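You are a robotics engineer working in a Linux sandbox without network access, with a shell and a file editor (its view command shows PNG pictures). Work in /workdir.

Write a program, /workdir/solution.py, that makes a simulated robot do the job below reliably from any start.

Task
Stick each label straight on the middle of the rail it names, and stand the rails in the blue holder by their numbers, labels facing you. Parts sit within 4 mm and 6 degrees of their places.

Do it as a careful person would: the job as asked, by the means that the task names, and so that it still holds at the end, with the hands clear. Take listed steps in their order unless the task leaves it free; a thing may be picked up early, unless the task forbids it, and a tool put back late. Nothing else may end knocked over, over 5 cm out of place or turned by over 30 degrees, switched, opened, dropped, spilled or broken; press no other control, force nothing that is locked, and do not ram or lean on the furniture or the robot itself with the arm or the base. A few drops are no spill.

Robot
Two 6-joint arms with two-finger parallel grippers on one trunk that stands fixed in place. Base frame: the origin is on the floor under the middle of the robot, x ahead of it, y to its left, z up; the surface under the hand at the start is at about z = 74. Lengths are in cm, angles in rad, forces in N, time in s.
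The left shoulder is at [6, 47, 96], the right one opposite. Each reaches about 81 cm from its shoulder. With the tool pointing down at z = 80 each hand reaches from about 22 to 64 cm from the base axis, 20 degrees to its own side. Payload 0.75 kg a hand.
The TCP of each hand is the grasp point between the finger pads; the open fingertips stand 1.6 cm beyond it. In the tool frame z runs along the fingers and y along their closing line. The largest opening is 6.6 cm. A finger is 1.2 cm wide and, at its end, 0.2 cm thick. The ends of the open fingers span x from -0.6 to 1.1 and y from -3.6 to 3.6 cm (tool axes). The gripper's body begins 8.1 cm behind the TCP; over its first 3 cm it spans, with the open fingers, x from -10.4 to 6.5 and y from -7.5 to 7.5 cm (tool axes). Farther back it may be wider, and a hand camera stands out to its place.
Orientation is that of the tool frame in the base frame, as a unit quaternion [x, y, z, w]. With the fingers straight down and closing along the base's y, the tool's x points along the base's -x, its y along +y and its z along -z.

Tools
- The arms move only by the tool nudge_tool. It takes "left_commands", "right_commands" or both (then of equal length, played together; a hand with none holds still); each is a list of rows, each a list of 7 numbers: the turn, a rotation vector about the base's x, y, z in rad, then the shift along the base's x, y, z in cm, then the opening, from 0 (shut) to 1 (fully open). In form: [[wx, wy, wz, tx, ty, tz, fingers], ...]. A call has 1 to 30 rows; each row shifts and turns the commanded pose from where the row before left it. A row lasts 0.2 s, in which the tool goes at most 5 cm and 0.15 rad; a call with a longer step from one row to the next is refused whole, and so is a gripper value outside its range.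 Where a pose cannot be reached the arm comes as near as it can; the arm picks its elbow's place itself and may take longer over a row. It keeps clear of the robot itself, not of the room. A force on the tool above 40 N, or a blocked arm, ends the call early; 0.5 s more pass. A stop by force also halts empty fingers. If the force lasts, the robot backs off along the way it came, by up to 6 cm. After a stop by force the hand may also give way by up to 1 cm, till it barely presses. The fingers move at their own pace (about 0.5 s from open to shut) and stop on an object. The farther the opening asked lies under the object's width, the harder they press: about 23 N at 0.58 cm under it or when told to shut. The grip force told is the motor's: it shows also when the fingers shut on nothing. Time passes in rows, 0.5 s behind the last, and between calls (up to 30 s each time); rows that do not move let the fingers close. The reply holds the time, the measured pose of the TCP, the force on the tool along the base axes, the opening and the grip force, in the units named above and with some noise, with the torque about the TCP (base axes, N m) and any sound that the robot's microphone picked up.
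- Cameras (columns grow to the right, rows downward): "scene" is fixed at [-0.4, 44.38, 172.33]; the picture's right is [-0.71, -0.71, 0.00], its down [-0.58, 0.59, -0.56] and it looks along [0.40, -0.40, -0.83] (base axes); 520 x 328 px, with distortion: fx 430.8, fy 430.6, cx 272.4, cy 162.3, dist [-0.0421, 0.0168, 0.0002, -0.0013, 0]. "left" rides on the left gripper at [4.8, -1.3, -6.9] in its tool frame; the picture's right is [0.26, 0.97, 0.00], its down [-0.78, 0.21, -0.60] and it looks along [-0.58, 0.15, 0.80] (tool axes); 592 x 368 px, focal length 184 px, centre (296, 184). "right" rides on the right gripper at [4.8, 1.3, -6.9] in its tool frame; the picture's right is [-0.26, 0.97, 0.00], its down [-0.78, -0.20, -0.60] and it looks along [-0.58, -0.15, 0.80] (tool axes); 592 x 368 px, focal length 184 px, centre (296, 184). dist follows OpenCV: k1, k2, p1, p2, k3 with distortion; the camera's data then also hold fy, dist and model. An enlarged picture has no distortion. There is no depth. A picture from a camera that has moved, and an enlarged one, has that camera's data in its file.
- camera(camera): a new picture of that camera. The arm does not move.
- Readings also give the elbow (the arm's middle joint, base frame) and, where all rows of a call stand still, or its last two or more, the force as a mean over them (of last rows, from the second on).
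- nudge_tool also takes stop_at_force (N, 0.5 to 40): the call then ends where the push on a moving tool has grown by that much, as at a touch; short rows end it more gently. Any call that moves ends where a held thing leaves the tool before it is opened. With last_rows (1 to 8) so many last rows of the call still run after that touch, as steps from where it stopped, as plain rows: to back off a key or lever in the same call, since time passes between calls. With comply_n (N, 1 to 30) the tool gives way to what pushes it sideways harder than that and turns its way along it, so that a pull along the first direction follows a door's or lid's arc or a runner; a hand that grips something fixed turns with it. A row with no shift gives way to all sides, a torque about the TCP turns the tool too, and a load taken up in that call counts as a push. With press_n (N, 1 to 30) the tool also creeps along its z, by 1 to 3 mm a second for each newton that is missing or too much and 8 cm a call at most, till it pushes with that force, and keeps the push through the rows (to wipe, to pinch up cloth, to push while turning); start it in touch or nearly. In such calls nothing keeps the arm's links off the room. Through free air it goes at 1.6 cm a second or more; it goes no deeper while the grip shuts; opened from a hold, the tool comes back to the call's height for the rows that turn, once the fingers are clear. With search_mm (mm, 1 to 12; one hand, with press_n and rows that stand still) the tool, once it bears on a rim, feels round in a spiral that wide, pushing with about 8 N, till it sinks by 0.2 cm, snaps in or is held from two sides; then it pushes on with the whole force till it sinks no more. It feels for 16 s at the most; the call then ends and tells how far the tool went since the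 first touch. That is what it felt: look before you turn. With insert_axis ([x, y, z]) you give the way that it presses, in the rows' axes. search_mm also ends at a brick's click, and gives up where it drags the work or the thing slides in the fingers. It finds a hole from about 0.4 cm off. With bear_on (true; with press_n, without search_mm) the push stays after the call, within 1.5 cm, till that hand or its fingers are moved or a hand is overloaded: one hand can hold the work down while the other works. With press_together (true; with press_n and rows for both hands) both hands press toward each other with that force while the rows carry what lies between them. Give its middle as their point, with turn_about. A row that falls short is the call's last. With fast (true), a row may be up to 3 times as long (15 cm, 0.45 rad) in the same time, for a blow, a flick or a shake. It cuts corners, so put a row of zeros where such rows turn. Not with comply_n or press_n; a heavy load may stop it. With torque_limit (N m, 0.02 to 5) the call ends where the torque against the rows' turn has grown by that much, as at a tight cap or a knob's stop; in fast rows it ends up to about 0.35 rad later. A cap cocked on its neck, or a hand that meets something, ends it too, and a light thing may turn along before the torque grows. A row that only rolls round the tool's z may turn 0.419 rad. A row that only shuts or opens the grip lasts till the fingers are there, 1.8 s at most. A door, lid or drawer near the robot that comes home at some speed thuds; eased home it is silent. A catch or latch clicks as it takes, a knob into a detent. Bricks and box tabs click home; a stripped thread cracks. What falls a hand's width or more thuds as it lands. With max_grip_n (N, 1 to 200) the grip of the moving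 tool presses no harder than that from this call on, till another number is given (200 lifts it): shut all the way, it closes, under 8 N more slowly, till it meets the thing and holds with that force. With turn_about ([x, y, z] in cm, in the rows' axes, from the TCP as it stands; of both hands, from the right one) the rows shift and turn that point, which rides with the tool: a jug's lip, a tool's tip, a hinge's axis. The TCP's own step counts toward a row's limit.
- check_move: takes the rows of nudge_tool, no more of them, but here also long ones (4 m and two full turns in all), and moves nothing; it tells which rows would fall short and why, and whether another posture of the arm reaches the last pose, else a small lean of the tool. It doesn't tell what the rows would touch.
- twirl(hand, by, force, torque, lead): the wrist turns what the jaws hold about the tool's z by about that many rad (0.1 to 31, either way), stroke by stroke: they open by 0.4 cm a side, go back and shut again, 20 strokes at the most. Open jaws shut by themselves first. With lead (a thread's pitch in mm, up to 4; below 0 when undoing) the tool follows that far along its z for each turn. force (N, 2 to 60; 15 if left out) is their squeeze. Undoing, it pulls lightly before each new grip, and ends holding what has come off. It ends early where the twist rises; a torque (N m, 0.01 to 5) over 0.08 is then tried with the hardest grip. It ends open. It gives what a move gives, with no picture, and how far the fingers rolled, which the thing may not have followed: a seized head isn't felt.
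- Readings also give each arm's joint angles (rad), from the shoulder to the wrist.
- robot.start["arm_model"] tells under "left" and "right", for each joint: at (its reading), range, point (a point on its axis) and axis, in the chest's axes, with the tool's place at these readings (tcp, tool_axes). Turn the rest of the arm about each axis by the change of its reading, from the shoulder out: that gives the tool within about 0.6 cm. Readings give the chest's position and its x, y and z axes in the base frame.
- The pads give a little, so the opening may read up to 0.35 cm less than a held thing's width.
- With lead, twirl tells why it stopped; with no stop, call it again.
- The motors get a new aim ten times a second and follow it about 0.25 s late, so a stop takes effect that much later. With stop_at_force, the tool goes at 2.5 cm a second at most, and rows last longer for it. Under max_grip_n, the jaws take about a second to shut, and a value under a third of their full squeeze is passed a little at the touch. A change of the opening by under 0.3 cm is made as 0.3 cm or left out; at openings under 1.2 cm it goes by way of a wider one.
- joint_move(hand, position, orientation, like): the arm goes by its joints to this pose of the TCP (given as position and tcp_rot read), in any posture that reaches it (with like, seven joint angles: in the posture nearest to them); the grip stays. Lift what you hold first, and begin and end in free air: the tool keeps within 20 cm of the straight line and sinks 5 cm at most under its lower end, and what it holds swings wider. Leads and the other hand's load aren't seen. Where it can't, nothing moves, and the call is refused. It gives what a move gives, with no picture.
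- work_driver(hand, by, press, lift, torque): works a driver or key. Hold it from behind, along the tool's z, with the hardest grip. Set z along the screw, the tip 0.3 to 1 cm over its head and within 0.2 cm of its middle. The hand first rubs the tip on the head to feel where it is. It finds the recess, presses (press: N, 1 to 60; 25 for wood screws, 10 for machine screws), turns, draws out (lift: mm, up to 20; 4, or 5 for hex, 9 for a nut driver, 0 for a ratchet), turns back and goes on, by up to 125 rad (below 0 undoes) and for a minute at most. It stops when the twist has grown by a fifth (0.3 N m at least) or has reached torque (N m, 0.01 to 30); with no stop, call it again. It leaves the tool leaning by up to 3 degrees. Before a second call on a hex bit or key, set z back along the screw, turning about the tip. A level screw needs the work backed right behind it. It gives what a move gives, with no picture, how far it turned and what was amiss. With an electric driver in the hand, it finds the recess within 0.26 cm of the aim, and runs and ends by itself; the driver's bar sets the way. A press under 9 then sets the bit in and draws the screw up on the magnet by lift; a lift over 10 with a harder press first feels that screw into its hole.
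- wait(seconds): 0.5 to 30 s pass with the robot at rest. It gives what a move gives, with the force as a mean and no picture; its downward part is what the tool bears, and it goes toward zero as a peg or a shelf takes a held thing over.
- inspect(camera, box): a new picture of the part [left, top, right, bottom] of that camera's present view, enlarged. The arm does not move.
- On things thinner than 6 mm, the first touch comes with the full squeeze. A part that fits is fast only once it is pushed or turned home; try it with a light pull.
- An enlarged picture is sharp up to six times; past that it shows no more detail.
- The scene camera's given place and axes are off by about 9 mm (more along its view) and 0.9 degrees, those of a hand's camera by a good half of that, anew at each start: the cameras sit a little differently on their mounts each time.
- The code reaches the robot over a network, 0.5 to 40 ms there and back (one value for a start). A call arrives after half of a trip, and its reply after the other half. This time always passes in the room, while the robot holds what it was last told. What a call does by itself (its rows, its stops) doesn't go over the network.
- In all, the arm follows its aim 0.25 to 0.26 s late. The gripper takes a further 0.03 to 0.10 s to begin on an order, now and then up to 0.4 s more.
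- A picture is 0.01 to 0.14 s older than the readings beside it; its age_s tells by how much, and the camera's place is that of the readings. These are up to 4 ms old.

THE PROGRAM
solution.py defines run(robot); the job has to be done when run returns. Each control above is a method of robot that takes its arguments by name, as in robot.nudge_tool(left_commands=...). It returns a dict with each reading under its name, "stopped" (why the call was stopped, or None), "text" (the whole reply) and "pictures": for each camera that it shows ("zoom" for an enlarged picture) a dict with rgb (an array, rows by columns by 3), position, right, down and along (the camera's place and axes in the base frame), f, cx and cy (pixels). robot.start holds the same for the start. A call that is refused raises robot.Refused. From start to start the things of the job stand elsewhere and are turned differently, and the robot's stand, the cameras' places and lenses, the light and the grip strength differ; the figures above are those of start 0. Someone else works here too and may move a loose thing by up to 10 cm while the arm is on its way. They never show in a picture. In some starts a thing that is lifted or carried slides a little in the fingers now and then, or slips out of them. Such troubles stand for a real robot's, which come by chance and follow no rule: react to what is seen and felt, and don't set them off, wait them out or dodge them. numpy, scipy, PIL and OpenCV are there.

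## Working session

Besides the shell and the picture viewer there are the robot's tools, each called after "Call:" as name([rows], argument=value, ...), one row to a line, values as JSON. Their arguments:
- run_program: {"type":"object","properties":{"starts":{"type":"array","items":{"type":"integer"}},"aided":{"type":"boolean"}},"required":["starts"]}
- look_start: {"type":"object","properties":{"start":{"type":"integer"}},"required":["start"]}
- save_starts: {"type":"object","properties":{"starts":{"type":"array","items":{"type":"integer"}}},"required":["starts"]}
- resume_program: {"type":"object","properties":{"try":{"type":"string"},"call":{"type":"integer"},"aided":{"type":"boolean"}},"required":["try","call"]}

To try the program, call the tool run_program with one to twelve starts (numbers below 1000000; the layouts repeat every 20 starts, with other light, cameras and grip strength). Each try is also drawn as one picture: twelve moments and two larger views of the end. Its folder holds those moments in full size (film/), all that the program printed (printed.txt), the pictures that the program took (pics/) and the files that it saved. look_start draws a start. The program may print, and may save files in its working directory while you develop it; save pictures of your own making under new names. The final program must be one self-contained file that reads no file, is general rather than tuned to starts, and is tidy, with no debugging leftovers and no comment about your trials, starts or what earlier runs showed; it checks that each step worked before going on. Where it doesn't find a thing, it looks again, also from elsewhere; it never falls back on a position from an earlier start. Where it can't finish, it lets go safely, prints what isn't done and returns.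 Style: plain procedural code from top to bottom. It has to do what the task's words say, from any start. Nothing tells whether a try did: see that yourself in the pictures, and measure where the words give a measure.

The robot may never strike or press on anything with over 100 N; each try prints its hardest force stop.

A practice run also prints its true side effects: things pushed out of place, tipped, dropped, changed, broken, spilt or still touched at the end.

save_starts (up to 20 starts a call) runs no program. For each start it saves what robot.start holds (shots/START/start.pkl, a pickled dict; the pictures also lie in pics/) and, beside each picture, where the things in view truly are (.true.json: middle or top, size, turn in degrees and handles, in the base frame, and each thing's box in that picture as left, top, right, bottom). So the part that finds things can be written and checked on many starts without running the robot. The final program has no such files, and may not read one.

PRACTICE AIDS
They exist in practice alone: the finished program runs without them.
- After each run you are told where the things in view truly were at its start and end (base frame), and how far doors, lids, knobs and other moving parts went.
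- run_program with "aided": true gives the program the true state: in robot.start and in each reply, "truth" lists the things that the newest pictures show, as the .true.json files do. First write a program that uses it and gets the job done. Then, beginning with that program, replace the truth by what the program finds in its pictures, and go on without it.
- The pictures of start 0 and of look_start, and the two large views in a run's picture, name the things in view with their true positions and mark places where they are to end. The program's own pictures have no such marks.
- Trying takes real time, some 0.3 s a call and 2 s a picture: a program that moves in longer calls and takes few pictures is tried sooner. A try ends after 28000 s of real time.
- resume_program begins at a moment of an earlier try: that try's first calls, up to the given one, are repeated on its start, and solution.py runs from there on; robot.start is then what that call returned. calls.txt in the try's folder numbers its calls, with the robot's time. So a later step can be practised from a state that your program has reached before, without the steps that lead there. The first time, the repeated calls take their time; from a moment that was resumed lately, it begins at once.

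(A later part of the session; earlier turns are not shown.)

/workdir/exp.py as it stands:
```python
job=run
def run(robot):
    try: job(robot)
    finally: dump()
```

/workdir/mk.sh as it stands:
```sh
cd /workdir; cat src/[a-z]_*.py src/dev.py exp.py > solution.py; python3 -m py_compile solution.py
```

```bash
cd /workdir && cat src/e_survey.py src/f_plan.py
```

```text
# ---------------------------------------------------------------- looking round

# TCP (y toward the arm's own side), heading toward the middle, pitch and roll in degrees
LOOKOUTS = [((32, 15, 106), 20, 92, 0), ((36, 10, 104), 0, 92, -90), ((38, 33, 104), 0, 88, -90),
            ((40, 25, 104), 15, 75, 0), ((32, 47, 106), 0, 92, 0)]
MORE_LOOKOUTS = [((40, 55, 104), 0, 80, -90), ((34, 8, 100), 60, 85, 0), ((34, 25, 100), 0, 108, 0),
                 ((42, 40, 105), 10, 68, 0), ((42, 10, 104), 25, 72, 0), ((34, 30, 100), 30, 95, 90)]
FINGER_BOX = (148, 92, 444, 276)
THINGS = ("holder", "dispenser", *RAIL_LENGTH)
PRINT = np.array([(x, y, 0) for y in np.arange(1.0, 2.9, 0.1) for x in np.arange(-1.85, 1.9, 0.1)])
NUMERALS = {1: [[(0.15, 0.72), (0.52, 0.92), (0.52, 0.08)], [(0.12, 0.08), (0.92, 0.08)]],
            2: [[(0.14, 0.72), (0.27, 0.9), (0.7, 0.9), (0.84, 0.7), (0.66, 0.48), (0.14, 0.08), (0.9, 0.08)]],
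            3: [[(0.14, 0.75), (0.3, 0.92), (0.7, 0.92), (0.83, 0.72), (0.6, 0.53), (0.38, 0.53), (0.7, 0.5),
                 (0.86, 0.28), (0.7, 0.08), (0.28, 0.08), (0.1, 0.25)]],
            4: [[(0.7, 0.02), (0.7, 0.93), (0.1, 0.29), (0.98, 0.29)]]}


def lookout(hand, where, heading, pitch, roll):
    side = 1 if hand == "left" else -1
    return shift(where[0], side * where[1], where[2]) @ pointing(-side * rad(heading), rad(pitch), -side * rad(roll))


def park(hand):
    travel(hand, lookout(hand, *LOOKOUTS[-1]), 1.5)


def take_turn(hand):
    """The arms work one at a time: the other one waits over its own side."""
    if S.get("working") not in (hand, None):
        park(S["working"])
    S["working"] = hand


def scan(view, names):
    """Measure the named things in a picture, the known ones first; returns those that it shows."""
    return [name for name in sorted(names, key=lambda n: n not in S["where"]) if find(view, name)]


def survey():
    """Find everything, and learn on the way how the arms and cameras really sit."""
    for hand in HANDS:
        park(hand)
    views = []
    for lookouts in (LOOKOUTS, MORE_LOOKOUTS):
        for hand in ("right", "left"):
            for k, stand in enumerate(lookouts):
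                if lookouts is MORE_LOOKOUTS and len(S["where"]) == len(THINGS):
                    break
                take_turn(hand)
                travel(hand, lookout(hand, *stand), 1.5)
                if k < 4:
                    set_grip(hand, (3.5, FULL_GAP)[k % 2])
                    measure_fingers(look(hand, FINGER_BOX))
                    set_grip(hand, FULL_GAP)
                views.append(look(hand))
                scan(views[-1], THINGS)
    missing = [name for name in THINGS if name not in S["where"]]
    if "holder" in missing or "dispenser" in missing:
        raise Trouble("can't find the " + " or the ".join(missing))
    map_table(views)


def viewpoints(hand, point, distance):
    """Free poses from which the camera looks down at a point, the best first."""
    radial, obstacles = yaw_of(point - SHOULDER[hand]), room()
    load = LABEL_BALLS if S["label in hand"] and hand == "right" else None
    for pitch in (95, 80, 65):
        for heading, roll in ((0, 0), (0, 90), (0, -90), (45, 0), (-45, 0), (45, 90), (-45, -90)):
            T = shift(*point) @ pointing(radial + rad(heading), rad(pitch), rad(roll)) @ shift(z=-distance)
            if passable(hand, [T], obstacles, FULL_GAP, 3, load):
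                yield T


def search(name, hands):
    """Look for a thing that isn't where it was: from over its last place, then from all the lookouts."""
    last = place(name)[:3, 3] if name in S["index"] else np.array([35.0, 0, 75])
    stands = [(hand, T) for hand in hands for T in list(viewpoints(hand, last, 24))[:2]]
    stands += [(hand, lookout(hand, *stand)) for hand in hands for stand in LOOKOUTS + MORE_LOOKOUTS]
    for hand, T in stands:
        take_turn(hand)
        travel(hand, T, 1.5)
        view = look(hand)
        if discover(view, name):
            scan(view, [other for other, where in S["where"].items() if where == "table" and other != name])
            return
        if name in S["on rail"] and is_standing(view, name):
            S["where"][name] = "holder"
            return
    raise Trouble(f"can't find the {name}")


def doubt(name, by=0.5):
    """Allow for a thing having shifted a little."""
    i = S["index"][name]
    S["P"][i, i] += np.diag(np.square((by, by, by / 12)))


def sight(view, name):
    """Measure a thing afresh; True if the picture fixes its place well."""
    doubt(name)
    hand = view["hand"]
    if not find(view, name):
        return False
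    _, H = sensitivity(lambda x: inv(camera_pose(view, x)) @ place(name, x), [hand, hand + " camera", name], S["x"])
    return np.diag(H @ S["P"] @ H.T)[:2].max() < 0.15 ** 2


def best_match(cost):
    """The one-to-one pairing of rows with columns that costs least."""
    return min(permutations(range(len(cost))), key=lambda p: sum(row[k] for row, k in zip(cost, p)))


def label_patch(view, T, area):
    """The tones in a part of the label that lies at T."""
    x, y = np.meshgrid(np.linspace(*area[:2], 24), np.linspace(*area[2:], 32))
    return tones(sample(view["light"], pixels(view, apply(inv(camera_pose(view)) @ T, np.dstack([x, y, 0 * x])))))


def shades(view, points):
    """The lightness at points given in the camera's axes, and which of them are in sight."""
    uv = pixels(view, points)
    return sample(np.log(view["light"].mean(2)), uv), sample(view["hidden"], uv, 1) == 0


def copy_print(view, T):
    """The print on the upper part of the label that lies at T."""
    spread = np.diag(np.square((0.2, 0.2, 0.02, 0.005, 0.005, 0.01)))
    seen = fit_edges(view, LABEL_MODEL, inv(camera_pose(view)) @ T, spread, (3, 2, 2), view["hidden"])["pose"]
    return shades(view, apply(seen, [PRINT]))[0][0]


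def match_print(view, name, T, tilts=(0,)):
    """Find the upper end of a label that lies near T, and may rise behind that end.  Returns its
    x, y, turn and tilt from there, or None if it isn't seen."""
    end, across, back = inv(camera_pose(view)) @ T @ shift(y=3), PRINT[:, 0], PRINT[:, 1] - 3
    guesses = np.array(list(product(np.arange(-1, 1.1, 0.2), np.arange(-1.6, 1.7, 0.2), (-0.08, 0, 0.08), tilts)))
    steps = np.array(list(product((0, -1, 1), repeat=4))) * (0.1, 0.1, 0.04, 0.08 * (len(tilts) > 1))
    for k in range(14):
        x, y, yaw, tilt = guesses.T[..., None]
        c, s, along = np.cos(yaw), np.sin(yaw), back * np.cos(tilt)
        got, seen = shades(view, apply(end, np.dstack([x + c * across - s * along, y + s * across + c * along,
                                                       -back * np.sin(tilt)])))
        share = seen.mean(1, keepdims=True) + 1e-6
        a, b = ((v - (v * seen).mean(1, keepdims=True) / share) * seen for v in (got, S["print"][name]))
        likeness = (a * b).sum(1) / np.maximum(norm(a, axis=1), 0.25 * norm(b, axis=1) + 1e-6) / (norm(b, axis=1) + 1e-6)
        likeness *= np.minimum(share[:, 0] / 0.35, 1)
        best = guesses[likeness.argmax()]
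        guesses = best + steps * 0.8 ** k
    say("match", name, best[:2].round(2), np.degrees(best[2:]).round(1), likeness.max().round(2))  # DEV
    return best if likeness.max() > 0.75 else None


def read_labels(views):
    """Which rail each label names, by its swatch, and which number it bears."""
    numerals = []
    for strokes in NUMERALS.values():
        canvas = np.zeros((32, 24), np.uint8)
        cv2.polylines(canvas, [np.int32(np.multiply(s, (24, 32))) for s in strokes], False, 255, 4)
        numerals.append(cv2.GaussianBlur(np.float32(canvas), (0, 0), 1.5).ravel())
    colour_cost, number_cost, prints = np.zeros((4, 4)), np.zeros((4, 4)), []
    for k in range(4):
        T = place("dispenser") @ label_slot(k)
        clear = [view for view in views if (kinds_at(view, apply(
            inv(camera_pose(view)) @ T, [rectangle(-2, 2, 1, 3)])) != KINDS.index("unseen")).all()]
        if not clear:
            return False
        prints.append(np.mean([copy_print(view, T) for view in clear], axis=0))
        for view in clear:
            paper = np.median(label_patch(view, T, (-1.9, -1.7, -2.5, 2.5)), axis=(0, 1))
            swatch = np.median(label_patch(view, T, (0.3, 1.4, 1.4, 2.4)), axis=(0, 1)) - paper
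            colour_cost[k] += [norm((swatch + COLOURS["white"][0] - COLOURS[name][0]) * (1, 2, 2))
                               for name in RAIL_LENGTH]
            ink = -label_patch(view, T, (-1.62, -0.3, 1.1, 2.78))[..., 0].ravel()
            number_cost[k] -= np.corrcoef(ink, numerals)[0, 1:]
    names = [list(RAIL_LENGTH)[k] for k in best_match(colour_cost)]
    S["on liner"], S["print"] = {name: label_slot(k) for k, name in enumerate(names)}, dict(zip(names, prints))
    S["number"] = {name: k + 1 for name, k in zip(names, best_match(number_cost))}
    say(colour_cost.round(1).tolist(), number_cost.round(1).tolist(), S["number"])  # DEV
    return True


def study_labels():
    """Look closely at the labels from several sides, which also trues up the right arm."""
    take_turn("right")
    views = []
    for heading, pitch, roll, distance in ((0, 95, 0, 14), (35, 70, 0, 14), (-35, 75, 90, 14), (10, 75, 90, 9),
                                           (-35, 75, 0, 14), (0, 85, 0, 20), (0, 85, -90, 18), (0, 70, 0, 20)):
        T = place("dispenser") @ pointing(rad(90 + heading), rad(pitch), rad(roll)) @ shift(-2, 0, -distance)
        if passable("right", [T], room(), FULL_GAP, 2):
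            travel("right", T, 1.0)
            before, view = place("dispenser"), look("right")
            if not find(view, "dispenser"):
                search("dispenser", ["right"])
            views = views + [view] if norm(difference(before, place("dispenser"))[:2]) < 1.5 else []
            if len(views) >= 3 and read_labels(views):
                return
    if not read_labels(views):
        raise Trouble("can't read the labels")


# ---------------------------------------------------------------- planning

UP = shift(z=5)
ENOUGH = 0.5        # the least clearance of a planned move that the cameras guide

# Moves with a label.  Each row: opening, pitch in degrees, and the y and z of the fingertip on its glue side.
OVER_RAIL = [(0, 60, -4, 9), (0, 50, -0.5, 5.2), (0, 50, -0.5, 3.2)]
LAYING = [(0, 50, -1.15, 2.3), (0, 50, -1.38, 1.35), (0, 50, -1.7, 0.5)]
LETTING_GO = [(1.6, 68, -2.25, 0.45), (2.4, 85, -2.6, 0.45), (3.0, 100, -2.9, 0.8)]
PULLING_OFF = [(3.0, 100, -2.9, 0.25), (4.4, 100, -4.3, 0.5), (4.4, 100, -4.3, 3)]


def at_label(T, opening, pitch, y, z):
    """The tool at a label whose frame is T, with the fingers closing across the paper."""
    return T @ shift(0, y, z) @ pointing(np.pi / 2, rad(pitch), np.pi / 2) @ shift(*((0, opening / 2, 0) - TIP))


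def picking(pitch):
    """The way in under a label's free end, up along the arc that this end describes, and off the liner."""
    c, s = np.cos(rad(pitch)), np.sin(rad(pitch))
    wide = min(max(2.6, 1.55 / c), FULL_GAP)
    under = min(0.8, wide * c - 0.5)
    arc = [(under * c - 0.6 - r * np.cos(a), r * np.sin(a) - under * s)
           for r, a in ((3.0, 0), (2.25, 0), (2.25, 0.26), (2.25, 0.52), (2.25, 0.78))]
    return ([(wide, pitch, -3.6, 4.5)] + [(wide, pitch, *point) for point in arc] + [(1.2, pitch, *arc[-1])],
            [(0, pitch, y, z) for y, z in ((-1.0, 2), (-0.5, 3.5), (0.3, 5), (0, 9))])


def plan_pick(name):
    """The pitch at which the rail's label can be taken; None if there is none."""
    T, obstacles, short = place("dispenser") @ S["on liner"][name], room(), {}
    for least, pitch in product((0.1, -0.7, -1.5), (65, 60, 70, 55, 75, 50, 45, 80)):
        way_in, peeling = ([at_label(T, *row) for row in part] for part in picking(pitch))
        if (pitch not in short and passable("right", way_in[:-1], obstacles, picking(pitch)[0][0][0], least)
                and passable("right", way_in[-2:] + peeling, obstacles, 0, least)):
            short[pitch] = shortfall("right", [shift(x=-0.3) @ G for G in way_in])
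            if short[pitch] == 0:
                break
    say("short", short)  # DEV
    return min(short, key=short.get, default=None)


def can_label(name, T):
    poses = [at_label(T @ ON_FACE, *row) for row in OVER_RAIL[1:2] + LAYING[-1:] + LETTING_GO + PULLING_OFF[1:]]
    return passable("right", poses, room([name]), 2.4, ENOUGH, step=4)


def grasp_pose(along, pitch):
    """The tool in a rail's frame, across its width and leaning toward its lower end."""
    return shift(0, along, 0.45 * abs(np.cos(rad(pitch))) - 0.55) @ pointing(-np.pi / 2, rad(pitch)) @ shift(*-TIP)


def raising(name, T, twist, drag):
    """Poses of a rail that is tipped up over its lower end, turned by twist and lifted.  With drag,
    that end trails along the table toward the hand."""
    hinge = shift(0, -RAIL_LENGTH[name] / 2, -RAIL_THICKNESS / 2)
    return [shift(z=0.25 * min(a / 20, 1) + max(a - 70, 0) / 10) @ T @ hinge
            @ shift(y=drag * RAIL_LENGTH[name] * (1 - np.cos(rad(a)))) @ about_z(twist * (a / 90) ** (1 + drag))
            @ about_x(rad(a)) @ inv(hinge) for a in range(0, 91, 10)]


def over_pocket(name, height):
    """An upright rail with its lower end this high over the holder's top."""
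    return shift(z=HOLDER_HEIGHT - POCKET_FLOOR + height) @ standing(name)


def way_to_holder(name, upright):
    """From upright on the table to over the pocket, coming in from the front."""
    over = over_pocket(name, 2.0)
    return [shift(z=over[2, 3] - upright[2, 3]) @ upright, over @ shift(z=4), over]


def end_grasps(name):
    """The hands and grasps with which the rail can be put in its pocket."""
    found, obstacles = [], room([name])
    for hand, pitch in product(("right", "left"), (65, 55, 75, 85)):
        G = grasp_pose(RAIL_LENGTH[name] / 2 - 2.6, pitch)
        seated = standing(name) @ G
        if passable(hand, [over_pocket(name, 2.0) @ G, seated, seated @ shift(z=-4)], obstacles, 6.2, 0.1):
            found.append((hand, G))
    return found


def plan_standing(name, T, grasps):
    """Hand, grasp, twist and drag that take a rail lying at T to its pocket; None if there are none."""
    obstacles, total = room([name]), wrap(value("holder")[2] - yaw_of(T[:2, 0]))
    for hand, G in grasps:
        if not passable(hand, [UP @ T @ G, T @ G], obstacles, FULL_GAP, ENOUGH):
            continue
        load = rail_balls(name, inv(G))
        for drag, twist in product((0, 0.5, 1), (total, total / 2)):
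            poses = raising(name, T, twist, drag)
            if passable(hand, [R @ G for R in poses + way_to_holder(name, poses[-1])], obstacles, RAIL_WIDTH, 0.4, load, 4):
                return hand, G, twist, drag
    return None


CARRY_GRASPS = [about_z(half_turn) @ grasp_pose(along, pitch)
                for along, pitch in sorted(product((0, 2.5, -2.5, 4, -4), (90, 75, 105, 60, 120)),
                                           key=lambda g: g[0] ** 2 + abs(g[1] - 90) / 3) for half_turn in (0, np.pi)]


def lifting(name, T, hand, G, obstacles, least):
    """Poses in which a hand lifts a rail from T, drawing it out first if need be; None if it can't."""
    if not passable(hand, [UP @ T @ G, T @ G], obstacles, FULL_GAP, least, step=5):
        return None
    least = min(0.2, room_around(rail_balls(name, T), obstacles).min() - 0.15)
    for out in (0, 5, -5, 10, -10):
        poses = [UP @ T] if out == 0 else [T @ shift(z=0.6), T @ shift(0, out, 0.6), UP @ T @ shift(y=out)]
        if passable(hand, [R @ G for R in [T] + poses], obstacles, RAIL_WIDTH, least, rail_balls(name, inv(G))):
            return poses
    return None


def ways_to_lift(name, T):
    """All the hands and grasps that lift a rail from T, the roomy ones first."""
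    obstacles, found = room([name]), {}
    for least, k, hand in product((0.85, 0.2), range(len(CARRY_GRASPS)), HANDS):
        if (hand, k) not in found and not (hand == "right" and S["label in hand"]):
            if poses := lifting(name, T, hand, CARRY_GRASPS[k], obstacles, least):
                found[hand, k] = poses
    return [(hand, CARRY_GRASPS[k], poses) for (hand, k), poses in found.items()]


def free_places(name):
    """Places on the table with room round the rail, the roomy ones before the holder first."""
    obstacles, found, handy = room([name]), [], place("holder") @ shift(y=-15)
    for x, y, yaw in product(range(22, 60, 2), range(-54, 40, 3), rad(range(0, 180, 15))):
        T = shift(x, y, value("table")[0] + RAIL_THICKNESS / 2) @ about_z(yaw)
        balls = np.vstack([rail_balls(name, T), rail_balls(name, UP @ T)])
        space = min(room_around(balls, obstacles).min(), on_map("to rim", balls).min() - 1)
        if space > 1.2:
            found.append((norm(T[:2, 3] - handy[:2, 3]) / 7 - min(space, 3.5), T))
    return [T @ about_z(half_turn) for _, T in sorted(found, key=lambda f: f[0]) for half_turn in (0, np.pi)]


def directions(name, T):
    """The frames that a rail at T may be given: a bare rail has no top end yet."""
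    return [T] if name in S["on rail"] else [T, T @ about_z(np.pi)]


def plan_carry(name, suits, tries=None):
    """Hand, grasp, lift and goal of the next carry that brings a rail to a place that suits, of which
    only so many are tried; None if there is none."""
    obstacles, places, goals = room([name]), free_places(name), []
    ways = ways_to_lift(name, place(name))
    nudge = shift(0.6, 0.6) @ about_z(0.05)

    def way_to(goal, ways):
        return next(((hand, G, poses, T) for hand, G, poses in ways for T in directions(name, goal)
                     if passable(hand, [UP @ T @ G, T @ G], obstacles, FULL_GAP, 0.85, step=5)), None)

    for T in places[:tries] if ways else ():
        if all(suits(T @ N) for N in (np.eye(4), nudge, inv(nudge))):
            goals.append(T)
            if plan := way_to(T, ways):
                return plan
            if len(goals) == 25:
                break
    halfway = (plan for T in places if (plan := way_to(T, ways)))
    for plan in islice(halfway, 0, 600 if goals else 0, 7):
        onward = ways_to_lift(name, plan[3])
        if any(way_to(goal, onward) for goal in goals):
            return plan
    return None
```

```bash
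cd /workdir && cat src/g_rails.py src/h_labels.py src/i_job.py src/dev.py
```

```text
# ---------------------------------------------------------------- handling the rails

def check_place(hand, name, planned):
    """Measure a thing that the hand is about to work on; it has to be where the plan has it."""
    if not sight(look(hand), name):
        slide(hand, shift(z=3) @ tool_pose(hand), within=None)
        search(name, [hand] + [other for other in HANDS if other != hand])
    off = difference(planned, place(name))
    say("check", name, off[[0, 1, 5]].round(2))  # DEV
    if norm(off[:2]) > 1.5 or abs(off[5]) > 0.12:
        raise Trouble(f"the {name} is not where it was")


def check_grip(hand, name):
    if abs(gap(hand) - RAIL_WIDTH) > 0.35:
        if S["where"][name] == hand:
            set_place(name, pose(name))
        S["lost"].add(name)
        raise Trouble(f"the {name} rail is not in the fingers")


def sight_held(hand, name):
    """Measure how the rail lies in the hand; returns the picture with the rail masked, or None."""
    check_grip(hand, name)
    view, i = look(hand), S["index"]["slip"]
    for doubt_factor, share in ((1, 0.86), (5, 0.65)):
        S["P"][i, i] += np.diag(np.square(doubt_factor * np.array((0.02, 0.25, 0.15, 0.03, 0.004, 0.006))))
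        if measure(view, in_sight(view, name, pose(name), model_of(name)), lambda x: inv(mount(hand, x)) @ in_hand(x),
                   ["slip", hand + " camera"], view["hidden"], least=(40, share)):
            cover(view, view["hidden"], apply(inv(mount(hand)) @ in_hand(), corners(shape(name)[0][1])), 2)
            say("slip", value("slip").round(2))  # DEV
            return view
    say("held rail not measured")  # DEV
    return None


def take(hand, name, G):
    """Grip a lying rail across its width."""
    planned = place(name)
    take_turn(hand)
    set_grip(hand, FULL_GAP)
    travel(hand, UP @ planned @ G)
    check_place(hand, name, planned)
    slide(hand, shift(z=2.2) @ place(name) @ G)
    check_place(hand, name, place(name))
    if not slide(hand, place(name) @ G, within=0.15):
        raise Trouble(f"the fingers met something at the {name} rail")
    set_grip(hand, 0)
    show("shut", hand)  # DEV
    check_grip(hand, name)
    S["where"][name], S["grasp"], S["way"] = hand, inv(G), [place(name)]
    add_unknown("slip", np.zeros(6), (0.05, 0.2, 0.2, 0.02, 0.01, 0.01))


def put_down(hand, name, T):
    """Lay the held rail at T, from over it, and let go."""
    sight_held(hand, name)
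    slide(hand, shift(z=1.2) @ T @ inv(in_hand()), within=0.25)
    slide(hand, shift(z=0.05) @ T @ inv(in_hand()), step=1.0, within=None)
    check_grip(hand, name)
    set_place(name, pose(name))
    set_grip(hand, FULL_GAP)
    slide(hand, UP @ tool_pose(hand), within=None)
    check_place(hand, name, place(name))


def carry(name, hand, G, lift, goal):
    planned = place(name)
    take(hand, name, G)
    S["way"] += [place(name) @ inv(planned) @ T for T in lift]
    slide(hand, *[T @ G for T in S["way"][1:]], step=2.0, within=None)
    sight_held(hand, name)
    travel(hand, UP @ goal @ G)
    put_down(hand, name, goal)


def depth_in_pocket(hand, name):
    """Measure the held rail and the holder: how far the rail's lower end is under the holder's top."""
    view = sight_held(hand, name)
    if view is None:
        raise Trouble(f"can't see how the {name} rail lies in the hand")
    refine(view, "holder")
    say("end", apply(inv(over_pocket(name, 0) @ shift(y=-RAIL_LENGTH[name] / 2)) @ pose(name), (0, -RAIL_LENGTH[name] / 2, 0)).round(2), S["reading"][hand + "_ft_force"])  # DEV
    return over_pocket(name, 0)[2, 3] - pose(name)[2, 3]


def insert(hand, name):
    """Line the rail up over its pocket and lower it; where it catches on the rim, lift it and try again."""
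    for _ in range(6):
        for height in (1.2, 0.45):
            slide(hand, over_pocket(name, height) @ inv(in_hand()), step=1.0, within=0.15 * height ** 0.5)
            depth_in_pocket(hand, name)
        settle(hand, joints_for(hand, over_pocket(name, 0.45) @ inv(in_hand())))
        for depth in (0.8, 2.4, HOLDER_HEIGHT - POCKET_FLOOR):
            slide(hand, over_pocket(name, -depth) @ inv(in_hand()), step=1.0, within=None)
            if depth_in_pocket(hand, name) < 0.7 * depth - 0.15:
                break
        else:
            return
    raise Trouble(f"the {name} rail won't go into its pocket")


def stand(name, hand, G, twist, drag):
    """Take a rail by its top end, raise it and lower it into its pocket."""
    take(hand, name, G)
    poses = raising(name, place(name), twist, drag)
    S["way"] = poses + way_to_holder(name, poses[-1])
    slide(hand, *[T @ G for T in poses[1:]], step=2.0, within=None)
    depth_in_pocket(hand, name)
    slide(hand, *[T @ inv(in_hand()) for T in way_to_holder(name, poses[-1])], step=2.0, within=None)
    depth_in_pocket(hand, name)
    insert(hand, name)
    set_grip(hand, 6.3)
    S["where"][name] = "holder"
    slide(hand, tool_pose(hand) @ shift(z=-4), within=None)
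    if not is_standing(look(hand), name):
        S["lost"].add(name)
        raise Trouble(f"the {name} rail doesn't stand in its pocket")


# ---------------------------------------------------------------- handling the labels

ON_TARGET = (0.18, 0.18, rad(2.5))      # how near its goal a label is steered: across, along and in its turn
TOLERANCE = (0.4, 0.4, rad(6))


def lead_label(T, rows, within=None, touching=False):
    """Go through rows of a move with a label, which lies or is to lie at T."""
    for row in rows:
        if not slide("right", at_label(T, *row), within=within, opening=row[0], touching=touching):
            raise Trouble("the fingers met something at the label")


def label_frame(off):
    """The frame of a label whose upper end is off its goal by x, y and a turn."""
    return shift(off[0], off[1] + 3) @ about_z(off[2]) @ shift(y=-3)


def errors(T):
    return np.array([T[0, 3], T[1, 3], yaw_of(T[:2, 0])])


def pick_label(name):
    """Get a fingertip under the label's free end, pinch it and peel it off the dispenser."""
    take_turn("right")
    pitch, planned, slot = plan_pick(name), place("dispenser"), S["on liner"][name]
    if pitch is None:
        raise Trouble(f"can't get at the {name} label")
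    way_in, peeling = picking(pitch)
    say("pick", name, pitch)  # DEV
    set_grip("right", way_in[0][0])
    travel("right", at_label(planned @ slot, *way_in[0]))
    check_place("right", "dispenser", planned)
    lead_label(place("dispenser") @ slot, way_in[1:2], 0.12)
    check_place("right", "dispenser", place("dispenser"))
    T = place("dispenser") @ slot
    lead_label(T, way_in[2:], 0.12)
    set_grip("right", 0)
    slide("right", *[at_label(T, *row) for row in peeling], within=None)
    view = look("right")
    both("peeled")  # DEV
    sight(view, "dispenser")
    off = match_print(view, name, place("dispenser") @ slot)
    if off is not None:
        S["on liner"][name] = slot @ label_frame(off)
        raise Trouble(f"the {name} label stayed on the dispenser")
    del S["on liner"][name]
    S["label in hand"] = name


def sight_label(name, tilts=(0,)):
    """Measure a rail and the label on it; returns the label's frame on the rail's face, or None."""
    view = look("right")
    bare = dict(view, hidden=view["hidden"].copy())
    cover(bare, bare["hidden"], apply(inv(camera_pose(view)) @ place(name) @ ON_FACE, corners((2.3, 3.5, 0))))
    off = match_print(view, name, place(name) @ ON_FACE, tilts) if sight(bare, name) else None
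    say("tip", apply(inv(place(name) @ ON_FACE) @ tool_pose("right"), TIP - (0, gap("right") / 2, 0)).round(2), rail_error(name))  # DEV
    return None if off is None else label_frame(off)


def over_rail(name):
    """Bring the label over the middle of its rail, with its far end just touching."""
    lead_label(place(name) @ ON_FACE, OVER_RAIL[1:2], 0.2)
    check_place("right", name, place(name))
    lead_label(place(name) @ ON_FACE, OVER_RAIL[2:])


def lay_label(name):
    """Steer the held label's far end to its goal while it only touches, and lower the rest in stages;
    lift it again where it has gone astray.  Returns the frame on the rail that the moves refer to."""
    aim, goal, stage = np.eye(4), shift(y=0.05), 0
    over_rail(name)
    for attempt in range(24):
        lead_label(place(name) @ ON_FACE @ aim, [LAYING[stage]], 0.1)
        seen = sight_label(name, (0.05, 0.2, 0.35))
        if seen is None:
            lead_label(place(name) @ ON_FACE @ aim, LAYING[:stage][::-1])
            if attempt > 12:
                break
            over_rail(name)
            stage = 0
        elif (abs(errors(inv(goal) @ seen)) < np.multiply(ON_TARGET, 0.8 + 0.25 * stage + attempt / 30)).all():
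            stage += 1
            if stage == len(LAYING):
                return aim
        elif stage:
            lead_label(place(name) @ ON_FACE @ aim, LAYING[1:stage])
            stage = 0
        else:
            held = inv(place(name) @ ON_FACE) @ tool_pose("right") @ inv(at_label(np.eye(4), *LAYING[0]))
            x, y, yaw = errors(goal @ inv(seen) @ held)
            aim = shift(x, y) @ about_z(yaw)
    lead_label(place(name) @ ON_FACE @ aim, LAYING, 0.1)
    return aim


def stick_label(name):
    """Lay the held label on its rail, pin it with the front finger and draw the other one off its glue."""
    planned = place(name)
    take_turn("right")
    travel("right", at_label(planned @ ON_FACE, *OVER_RAIL[0]))
    check_place("right", name, planned)
    aim = lay_label(name)
    say("aim", errors(aim).round(2))  # DEV
    S["label in hand"], S["on rail"][name] = None, ON_FACE
    for row in LETTING_GO:
        lead_label(place(name) @ ON_FACE @ aim, [row])
        sight_label(name, (0, 0.1))
    both("pin")  # DEV
    T = place(name) @ ON_FACE @ aim
    lead_label(T, PULLING_OFF[:-1], touching=True)
    lead_label(T, PULLING_OFF[-1:])
    both("let go")  # DEV


def press_label(name):
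    """Dab the label down all over, and measure where it sits."""
    S["on rail"][name] = ON_FACE @ seen if (seen := sight_label(name)) is not None else ON_FACE
    T = place(name) @ S["on rail"][name]
    for opening, x in ((4.4, -1.1), (4.4, 1.1), (1.4, 1.1), (1.4, -1.1)):
        lead_label(T @ shift(x), [(opening, 90, -opening / 2, z) for z in (0.8, -0.3)], touching=True)
        slide("right", shift(z=1.3) @ tool_pose("right"), within=None)
    lead_label(T, [(FULL_GAP, 90, -FULL_GAP / 2, 4)])
    seen = sight_label(name)
    both("done")  # DEV
    if seen is not None:
        S["on rail"][name] = ON_FACE @ seen
        say("LABEL", name, errors(seen).round(2))  # DEV
    label_truth(name)  # DEV


# ---------------------------------------------------------------- the job

def advance(name):
    """Take the next step with a rail: carry it to a place that suits, label it, or stand it."""
    if name not in S["where"] or name in S["lost"]:
        search(name, ["right", "left"])
        return S["lost"].discard(name)
    grasps = end_grasps(name)

    def can_stand(T):
        return plan_standing(name, T, grasps)

    def labels(T):
        return can_label(name, T)

    def suits_both(T):
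        return labels(T) and can_stand(T)

    needs = [(can_stand, None)] if name in S["on rail"] else [(suits_both, 800), (labels, None)]
    for suits, tries in needs:
        T = next((T for T in directions(name, place(name)) if suits(T)), None)
        if T is None:
            if plan := plan_carry(name, suits, tries):
                say("carry", name, plan[0], plan[3][:2, 3].round(0))  # DEV
                return carry(name, *plan)
        elif name in S["on rail"]:
            return stand(name, *can_stand(T))
        else:
            value(name)[2] = yaw_of(T[:2, 0])
            if S["label in hand"] != name:
                pick_label(name)
            stick_label(name)
            return press_label(name)
    raise Trouble(f"no way to handle the {name} rail where it lies")


def put_back(hand, name):
    """Take a held rail back the way it came and let go of it."""
    check_grip(hand, name)
    nearest = np.argmin([norm(difference(pose(name), T) * (1, 1, 1, 15, 15, 15)) for T in S["way"]])
    if nearest:
        travel(hand, S["way"][nearest] @ inv(in_hand()))
        slide(hand, *[T @ inv(in_hand()) for T in S["way"][nearest:0:-1]], step=2.0, within=None)
    put_down(hand, name, S["way"][0])


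def recover():
    """After a setback: lay down what is held, and get the working hand up and free."""
    hand = S.get("working", "right")
    try:
        for name in held_by(hand):
            put_back(hand, name)
    except Trouble as trouble:
        print("Setback:", trouble)
    if not held_by(hand):
        if not (hand == "right" and S["label in hand"]) and gap(hand) > 1:
            set_grip(hand, min(gap(hand) + 1, FULL_GAP))
        path = line(hand, [tool_pose(hand), shift(z=3) @ tool_pose(hand)])
        if path:
            follow(hand, path)


def work():
    """Do the rails one by one, the short ones first, so that no finger works beside a taller one."""
    setbacks = dict.fromkeys(RAIL_LENGTH, 0)
    for _ in range(80):
        todo = [name for name in RAIL_LENGTH if S["where"].get(name) != "holder" or name in S["lost"]]
        name = S["label in hand"] or min(todo, key=lambda n: setbacks[n] // 3, default=None)
        if name is None or setbacks[name] == 9:
            return
        try:
            advance(name)
        except Trouble as trouble:
            print("Setback:", trouble)
            say("SETBACK", trouble); mishap(name)  # DEV
            setbacks[name] += 1
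            recover()


def run(robot):
    begin(robot)
    try:
        survey()
        study_labels()
        work()
        for hand in HANDS:
            park(hand)
    except (Trouble, robot.Refused) as trouble:
        print("Stopped:", trouble)
    for name in RAIL_LENGTH:
        if name not in S["on rail"]:
            print(f"Not done: the {name} rail has no label.")
        if S["where"].get(name) != "holder" or name in S["lost"]:
            print(f"Not done: the {name} rail is not in the holder.")


# ---- development helpers
import pickle
np.set_printoptions(precision=3,suppress=True,linewidth=170)
VIEWS={}; NOTES=[]; DEV=dict(n=0,tag='',save=True)
def log_view(v):
    DEV['n']+=1; v['name']=n=f"{DEV['n']:03d}{DEV['tag']}"; v['x']=S['x'].copy(); v['index']=dict(S['index']); VIEWS[n]=v
def note(v,model,fit,names,ok):
    what=[n for n in names if n not in HANDS and 'camera' not in n and n!='table'] or ['fingers']
    NOTES.append(f"{v.get('name')} {'+'.join(what)} {'ok' if ok else 'NO'} {fit['count']} {fit['share']:.2f}")
    v.setdefault('marks',[]).append((pixels(v,apply(fit['pose'],model[:,:3])),fit['good'],fit['seen'],ok))
def drawn(v):
    im=v['rgb'][...,::-1].copy()
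    for uv,good,seen,ok in v.get('marks',[]):
        for j,u in enumerate(uv):
            col=((0,255,0) if ok else (0,255,255)) if good[j] else (0,0,255) if seen[j] else (255,0,0)
            if np.abs(u).max()<3000: cv2.circle(im,tuple(int(x) for x in u*16),10,col,-1,cv2.LINE_AA,4)
    return im
def proj(pic,P):
    d=np.atleast_2d(P)-pic['position']; z=d@pic['along']
    return np.stack([pic['f']*(d@pic['right'])/z+pic['cx'],pic['f']*(d@pic['down'])/z+pic['cy']],-1)
def zoom_scene(n,P,half=28):
    u,v=proj(DEV.get('scene') or S['robot'].start['pictures']['scene'],P)[0]; r=S['robot'].inspect(camera='scene',box=[int(b) for b in [max(0,u-half*1.58),max(0,v-half),min(520,u+half*1.58),min(328,v+half)]])
    cv2.imwrite(n+'.png',r['pictures']['zoom']['rgb'][...,::-1]); return r
def truth(name,r=None):
    for t in (r or S['robot'].wait(seconds=.5)).get('truth',[]):
        if t['name']==name: return t
def dump():
    pickle.dump({k:v for k,v in S.items() if k not in('robot','views')},open('state.pkl','wb'))
    pickle.dump({n:{k:a for k,a in v.items() if k not in('light','kinds','marks')} for n,v in VIEWS.items()},open('views.pkl','wb'))
    for n,v in VIEWS.items(): cv2.imwrite(n+'.jpg',drawn(v),[cv2.IMWRITE_JPEG_QUALITY,92])
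    open('notes.txt','w').write('\n'.join(NOTES)+'\n')
def say(*a): print(f"[{S['reading']['time']:.0f}s #{DEV['n']}]",*a,file=open('log.txt','a'))
def show(n,h='right'):
    r=S['reading']; say(n,tool_pose(h)[:3,3].round(2),r[h+'_ft_force'],'gap',r[h+'_finger_gap'],r[h+'_grip_force'],r['stopped'] or '',{k:v for k,v in r.items() if 'sound' in k or 'short' in k or 'heard' in k} or '')
def tell(name):
    t=truth(name); say('  truth',name,t and (t['centre'],t['yaw'],t['tilt'],t['foot_top_z']))
def both(n,h='right'):
    if not DEV.get('zoom'): return
    r=S['robot'].inspect(camera=h,box=[196,90,376,202]); k=DEV['z']=DEV.get('z',0)+1
    cv2.imwrite(f'z{k:02d}.png',r['pictures']['zoom']['rgb'][...,::-1]); zoom_scene(f'z{k:02d}s',apply(tool_pose(h),TIP),20); say('zoom',k,n)
def label_truth(name):
    r=S['robot'].wait(seconds=.5); t=truth(name+' rail label',r); b=truth(name+' rail',r)
    if t and b:
        B=shift(*b['centre'])@about_z(rad(b['yaw'])); say('   TRUE label on rail',apply(inv(B),t['centre']).round(2),t['yaw']-b['yaw'],t['tilt'],t['foot_top_z'],'rail',b['centre'],b['yaw'])
def restore(robot,path):
    S.clear(); S.update(pickle.load(open(f'/workdir/runs/{path}/state.pkl','rb'))); S['robot']=robot; S['reading']=robot.wait(seconds=.5)
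    DEV['scene']=robot.camera(camera='scene')['pictures']['scene']
def rail_error(name):
    r=S['robot'].wait(seconds=.5); b=truth(name+' rail',r); t=truth(name+' rail label',r)
    if not (b and t): return ''
    B=inv(place(name)); return 'rail true-est',apply(B,b['centre'])[:2].round(2).tolist(),b['centre'][:2],'label',(apply(B,t['centre'])-apply(B,b['centre'])).round(2).tolist()
def mishap(name):
    say('  reading',S['reading']['stopped'],[S['reading'][h+'_finger_gap'] for h in HANDS])
    DEV['m']=DEV.get('m',0)+1; r=S['robot'].inspect(camera='scene',box=[100,60,480,300]); cv2.imwrite(f"m{DEV['m']}.png",r['pictures']['zoom']['rgb'][...,::-1]); say('  truth',truth(name+' rail',r) and [truth(name+' rail',r)[k] for k in('centre','yaw','tilt')])
```

View /workdir/start0/pics/000_scene.png

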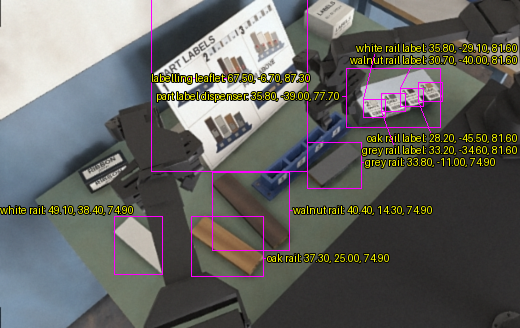

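```bash
cd /workdir && bash mk.sh && echo built
```

```text
built
```

Call:
run_program(starts=[40,41], aided=true)

```text
start 40: the program ran to its end; ended at 770 s after 645 calls; force stops 0; side effects: none; picture: runs/035_start40/film.png
truly, at the start (base frame, cm): walnut rail middle [40.4, 14.3, 74.9], turned -94.0 degrees; walnut rail label middle [30.7, -40.0, 81.6], turned -115.0 degrees; white rail middle [49.1, 38.4, 74.9], turned -83.0 degrees; white rail label middle [35.8, -29.1, 81.6], turned -115.0 degrees; oak rail middle [37.3, 25.0, 74.9], turned -81.0 degrees; oak rail label middle [28.2, -45.5, 81.6], turned -115.0 degrees; grey rail middle [33.8, -11.0, 74.9], turned -5.0 degrees; grey rail label middle [33.2, -34.6, 81.6], turned -115.0 degrees; ribbon box middle [75.0, 34.0, 76.5], turned -100.0 degrees; labelling leaflet middle [67.5, -6.7, 87.3], turned -85.0 degrees; part label dispenser middle [35.8, -39.0, 77.7], turned -115.0 degrees
truly, at the end (base frame, cm): walnut rail middle [42.0, 2.7, 86.8], turned 90.0 degrees; walnut rail label middle [41.1, 2.8, 86.8], turned -90.0 degrees; white rail middle [41.9, -4.3, 85.3], turned 90.0 degrees; white rail label middle [41.0, -4.3, 85.4], turned -90.0 degrees; oak rail middle [42.1, -11.6, 83.8], turned 90.0 degrees; oak rail label middle [41.1, -11.6, 83.8], turned -90.0 degrees; grey rail middle [42.0, -18.8, 82.3], turned 90.0 degrees; grey rail label middle [41.1, -18.7, 82.3], turned -90.0 degrees; part label dispenser middle [35.4, -39.0, 77.7], turned -116.0 degrees

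start 41: the program ran to its end; ended at 811 s after 768 calls; force stops 0; side effects: none; picture: runs/035_start41/film.png
truly, at the start (base frame, cm): walnut rail middle [38.5, -2.7, 74.9], turned -75.0 degrees; walnut rail label middle [25.1, -53.8, 81.6], turned -116.0 degrees; white rail middle [42.3, 23.5, 74.9], turned 79.0 degrees; white rail label middle [30.2, -43.0, 81.6], turned -116.0 degrees; oak rail middle [32.8, 8.7, 74.9], turned -95.0 degrees; oak rail label middle [22.5, -59.2, 81.6], turned -116.0 degrees; grey rail middle [26.2, -26.7, 74.9], turned -3.0 degrees; grey rail label middle [27.6, -48.4, 81.6], turned -116.0 degrees
truly, at the end (base frame, cm): walnut rail middle [42.0, -12.3, 86.8], turned -90.0 degrees; walnut rail label middle [41.1, -12.3, 86.9], turned -90.0 degrees; white rail middle [42.0, -19.5, 85.3], turned -90.0 degrees; white rail label middle [41.0, -19.4, 85.3], turned -90.0 degrees; oak rail middle [41.9, -26.6, 83.8], turned -90.0 degrees; oak rail label middle [41.0, -26.7, 83.8], turned -90.0 degrees; grey rail middle [42.0, -33.7, 82.3], turned -90.0 degrees; grey rail label middle [41.1, -33.5, 81.8], turned -90.0 degrees; part label dispenser middle [29.9, -52.9, 77.7], turned -116.0 degrees
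Setback: the white is not where it was
```

View /workdir/runs/035_start41/film.png

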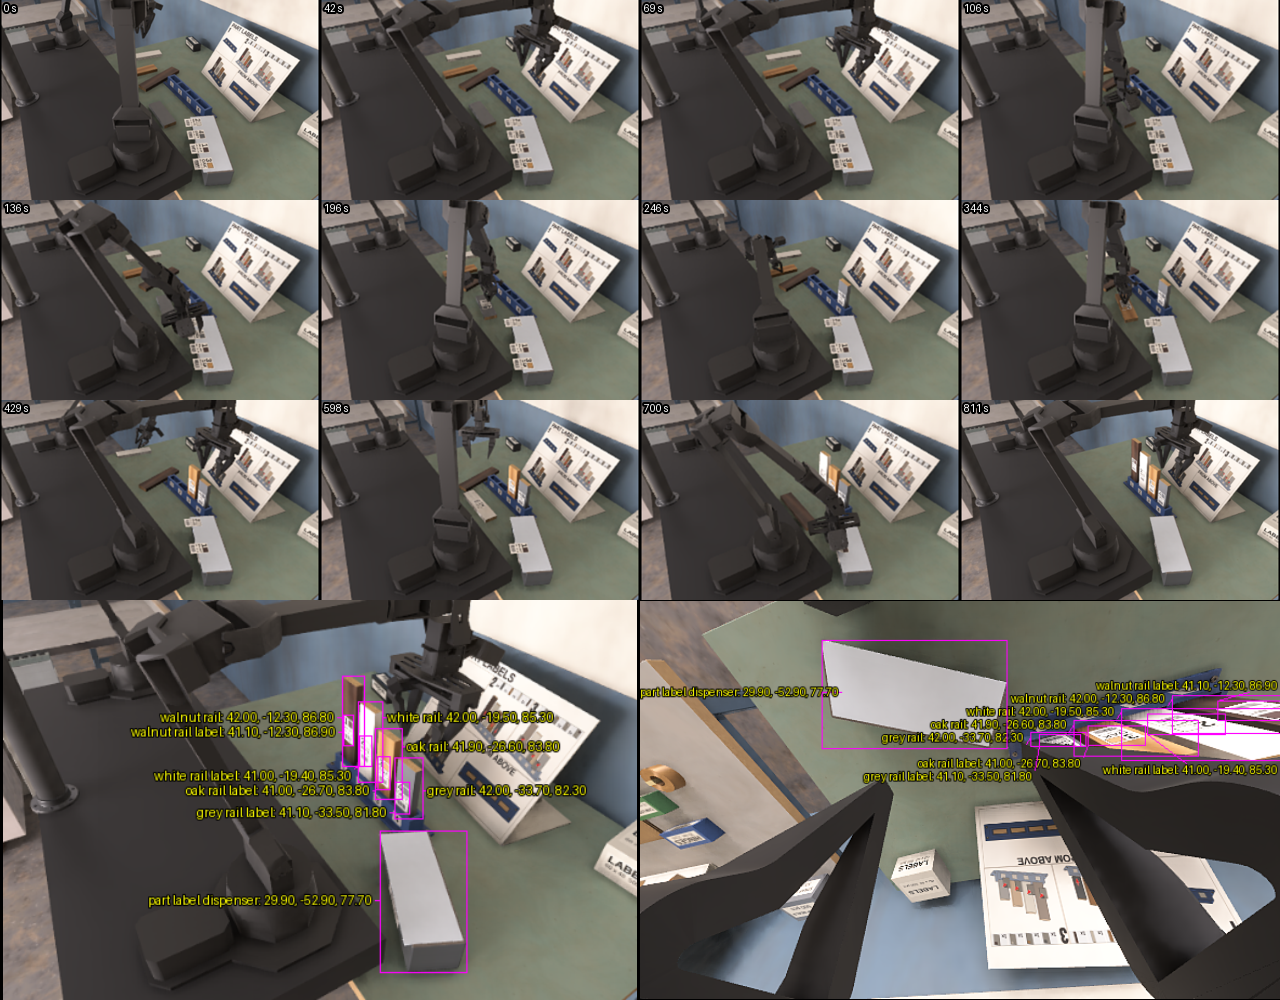

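```bash
cd /workdir; for d in runs/035_start4*; do echo $d; grep -E "LABEL|TRUE|SETBACK|standing|carry|pick|short|aim" $d/log.txt | cut -c1-200; done
```

```text
runs/035_start40
[90s #21] short {75: 0}
[90s #21] pick grey 75
[151s #30] aim [ 0.2  -0.31  0.  ]
[179s #35] LABEL grey [-0.09 -0.04 -0.  ]
[179s #35]    TRUE label on rail [0.  0.  0.9] 180.0 0 [75.8, 75.9] rail [33.4, -11.2, 74.9] -4.0
[210s #45] standing [ 0.01 -0.11  0.03 -0.01 -0.   -0.  ] 205 0.99
[210s #45] carry oak left [ 30. -12.]
[256s #50] short {70: 0}
[256s #50] pick oak 70
[323s #59] aim [-0.15 -0.29  0.  ]
[350s #64] LABEL oak [-0.07 -0.02 -0.  ]
[350s #64]    TRUE label on rail [0.1 0.  0.9] -180.0 0 [75.8, 75.9] rail [30.6, -11.9, 74.9] 0.0
[380s #74] standing [ 0.05 -0.09  0.06 -0.01  0.    0.  ] 224 1.0
[380s #74] carry white left [ 30. -12.]
[428s #79] short {55: 0}
[428s #79] pick white 55
[471s #87] aim [0. 0. 0.]
[498s #92] LABEL white [-0.04  0.08 -0.01]
[498s #92]    TRUE label on rail [-0.  -0.1  0.9] -181.0 0 [75.8, 75.9] rail [30.5, -11.6, 74.9] 1.0
[549s #106] standing [-0.06 -0.11  0.21 -0.01  0.01  0.  ] 173 0.91
[549s #106] carry walnut left [ 30. -12.]
[637s #113] short {75: 0}
[637s #113] pick walnut 75
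[696s #122] aim [-0.   -0.28  0.  ]
[724s #127] LABEL walnut [-0.14 -0.03  0.01]
[724s #127]    TRUE label on rail [0.1 0.1 0.9] -180.0 0 [75.8, 75.9] rail [30.4, -11.7, 74.9] 0.0
[761s #137] standing [ 0.11 -0.1   0.1  -0.01 -0.    0.  ] 252 0.99
runs/035_start41
[92s #21] carry grey right [ 30. -24.]
[121s #26] short {70: 0}
[121s #26] pick grey 70
[172s #34] aim [0. 0. 0.]
[199s #39] LABEL grey [-0.17 -0.47 -0.01]
[199s #39]    TRUE label on rail [-0.1  -0.44  0.9 ] -1.0 0 [75.8, 75.9] rail [30.1, -23.4, 74.9] 166.0
[231s #49] standing [-0.   -0.16  0.1  -0.01 -0.    0.  ] 187 0.98
[231s #49] carry oak right [ 30. -24.]
[263s #54] short {75: 1.1, 80: 0}
[263s #54] pick oak 80
[337s #65] aim [ 0.15 -0.13 -0.01]
[363s #70] LABEL oak [0.06 0.01 0.  ]
[363s #70]    TRUE label on rail [0.1  0.03 0.9 ] 1.0 0 [75.8, 75.9] rail [30.0, -23.7, 74.9] 165.0
[395s #80] standing [ 0.04 -0.09  0.14 -0.    0.    0.  ] 224 1.0
[395s #80] carry white left [ 28. -21.]
[415s #81] SETBACK the white is not where it was
[417s #81] carry white left [ 28. -21.]
[456s #86] short {75: 0}
[456s #86] pick white 75
[555s #104] aim [-0.05 -0.28  0.  ]
[581s #109] LABEL white [-0.08 -0.03 -0.01]
[581s #109]    TRUE label on rail [-0.1  0.   0.9] -1.0 0 [75.8, 75.9] rail [27.9, -21.1, 74.9] 180.0
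[633s #123] standing [ 0.17 -0.1   0.13 -0.01  0.01  0.  ] 168 0.88
[633s #123] carry walnut right [ 26. -24.]
[671s #128] short {75: 1.4, 80: 0}
[671s #128] pick walnut 80
[736s #139] aim [-0.1   0.57 -0.  ]
[763s #144] LABEL walnut [-0.03  0.1  -0.01]
[763s #144]    TRUE label on rail [-0.1  0.1  0.9] 0.0 0 [75.8, 75.9] rail [26.2, -23.3, 74.9] 179.0
[803s #157] standing [ 0.12 -0.08  0.17 -0.01  0.    0.  ] 251 0.99
```

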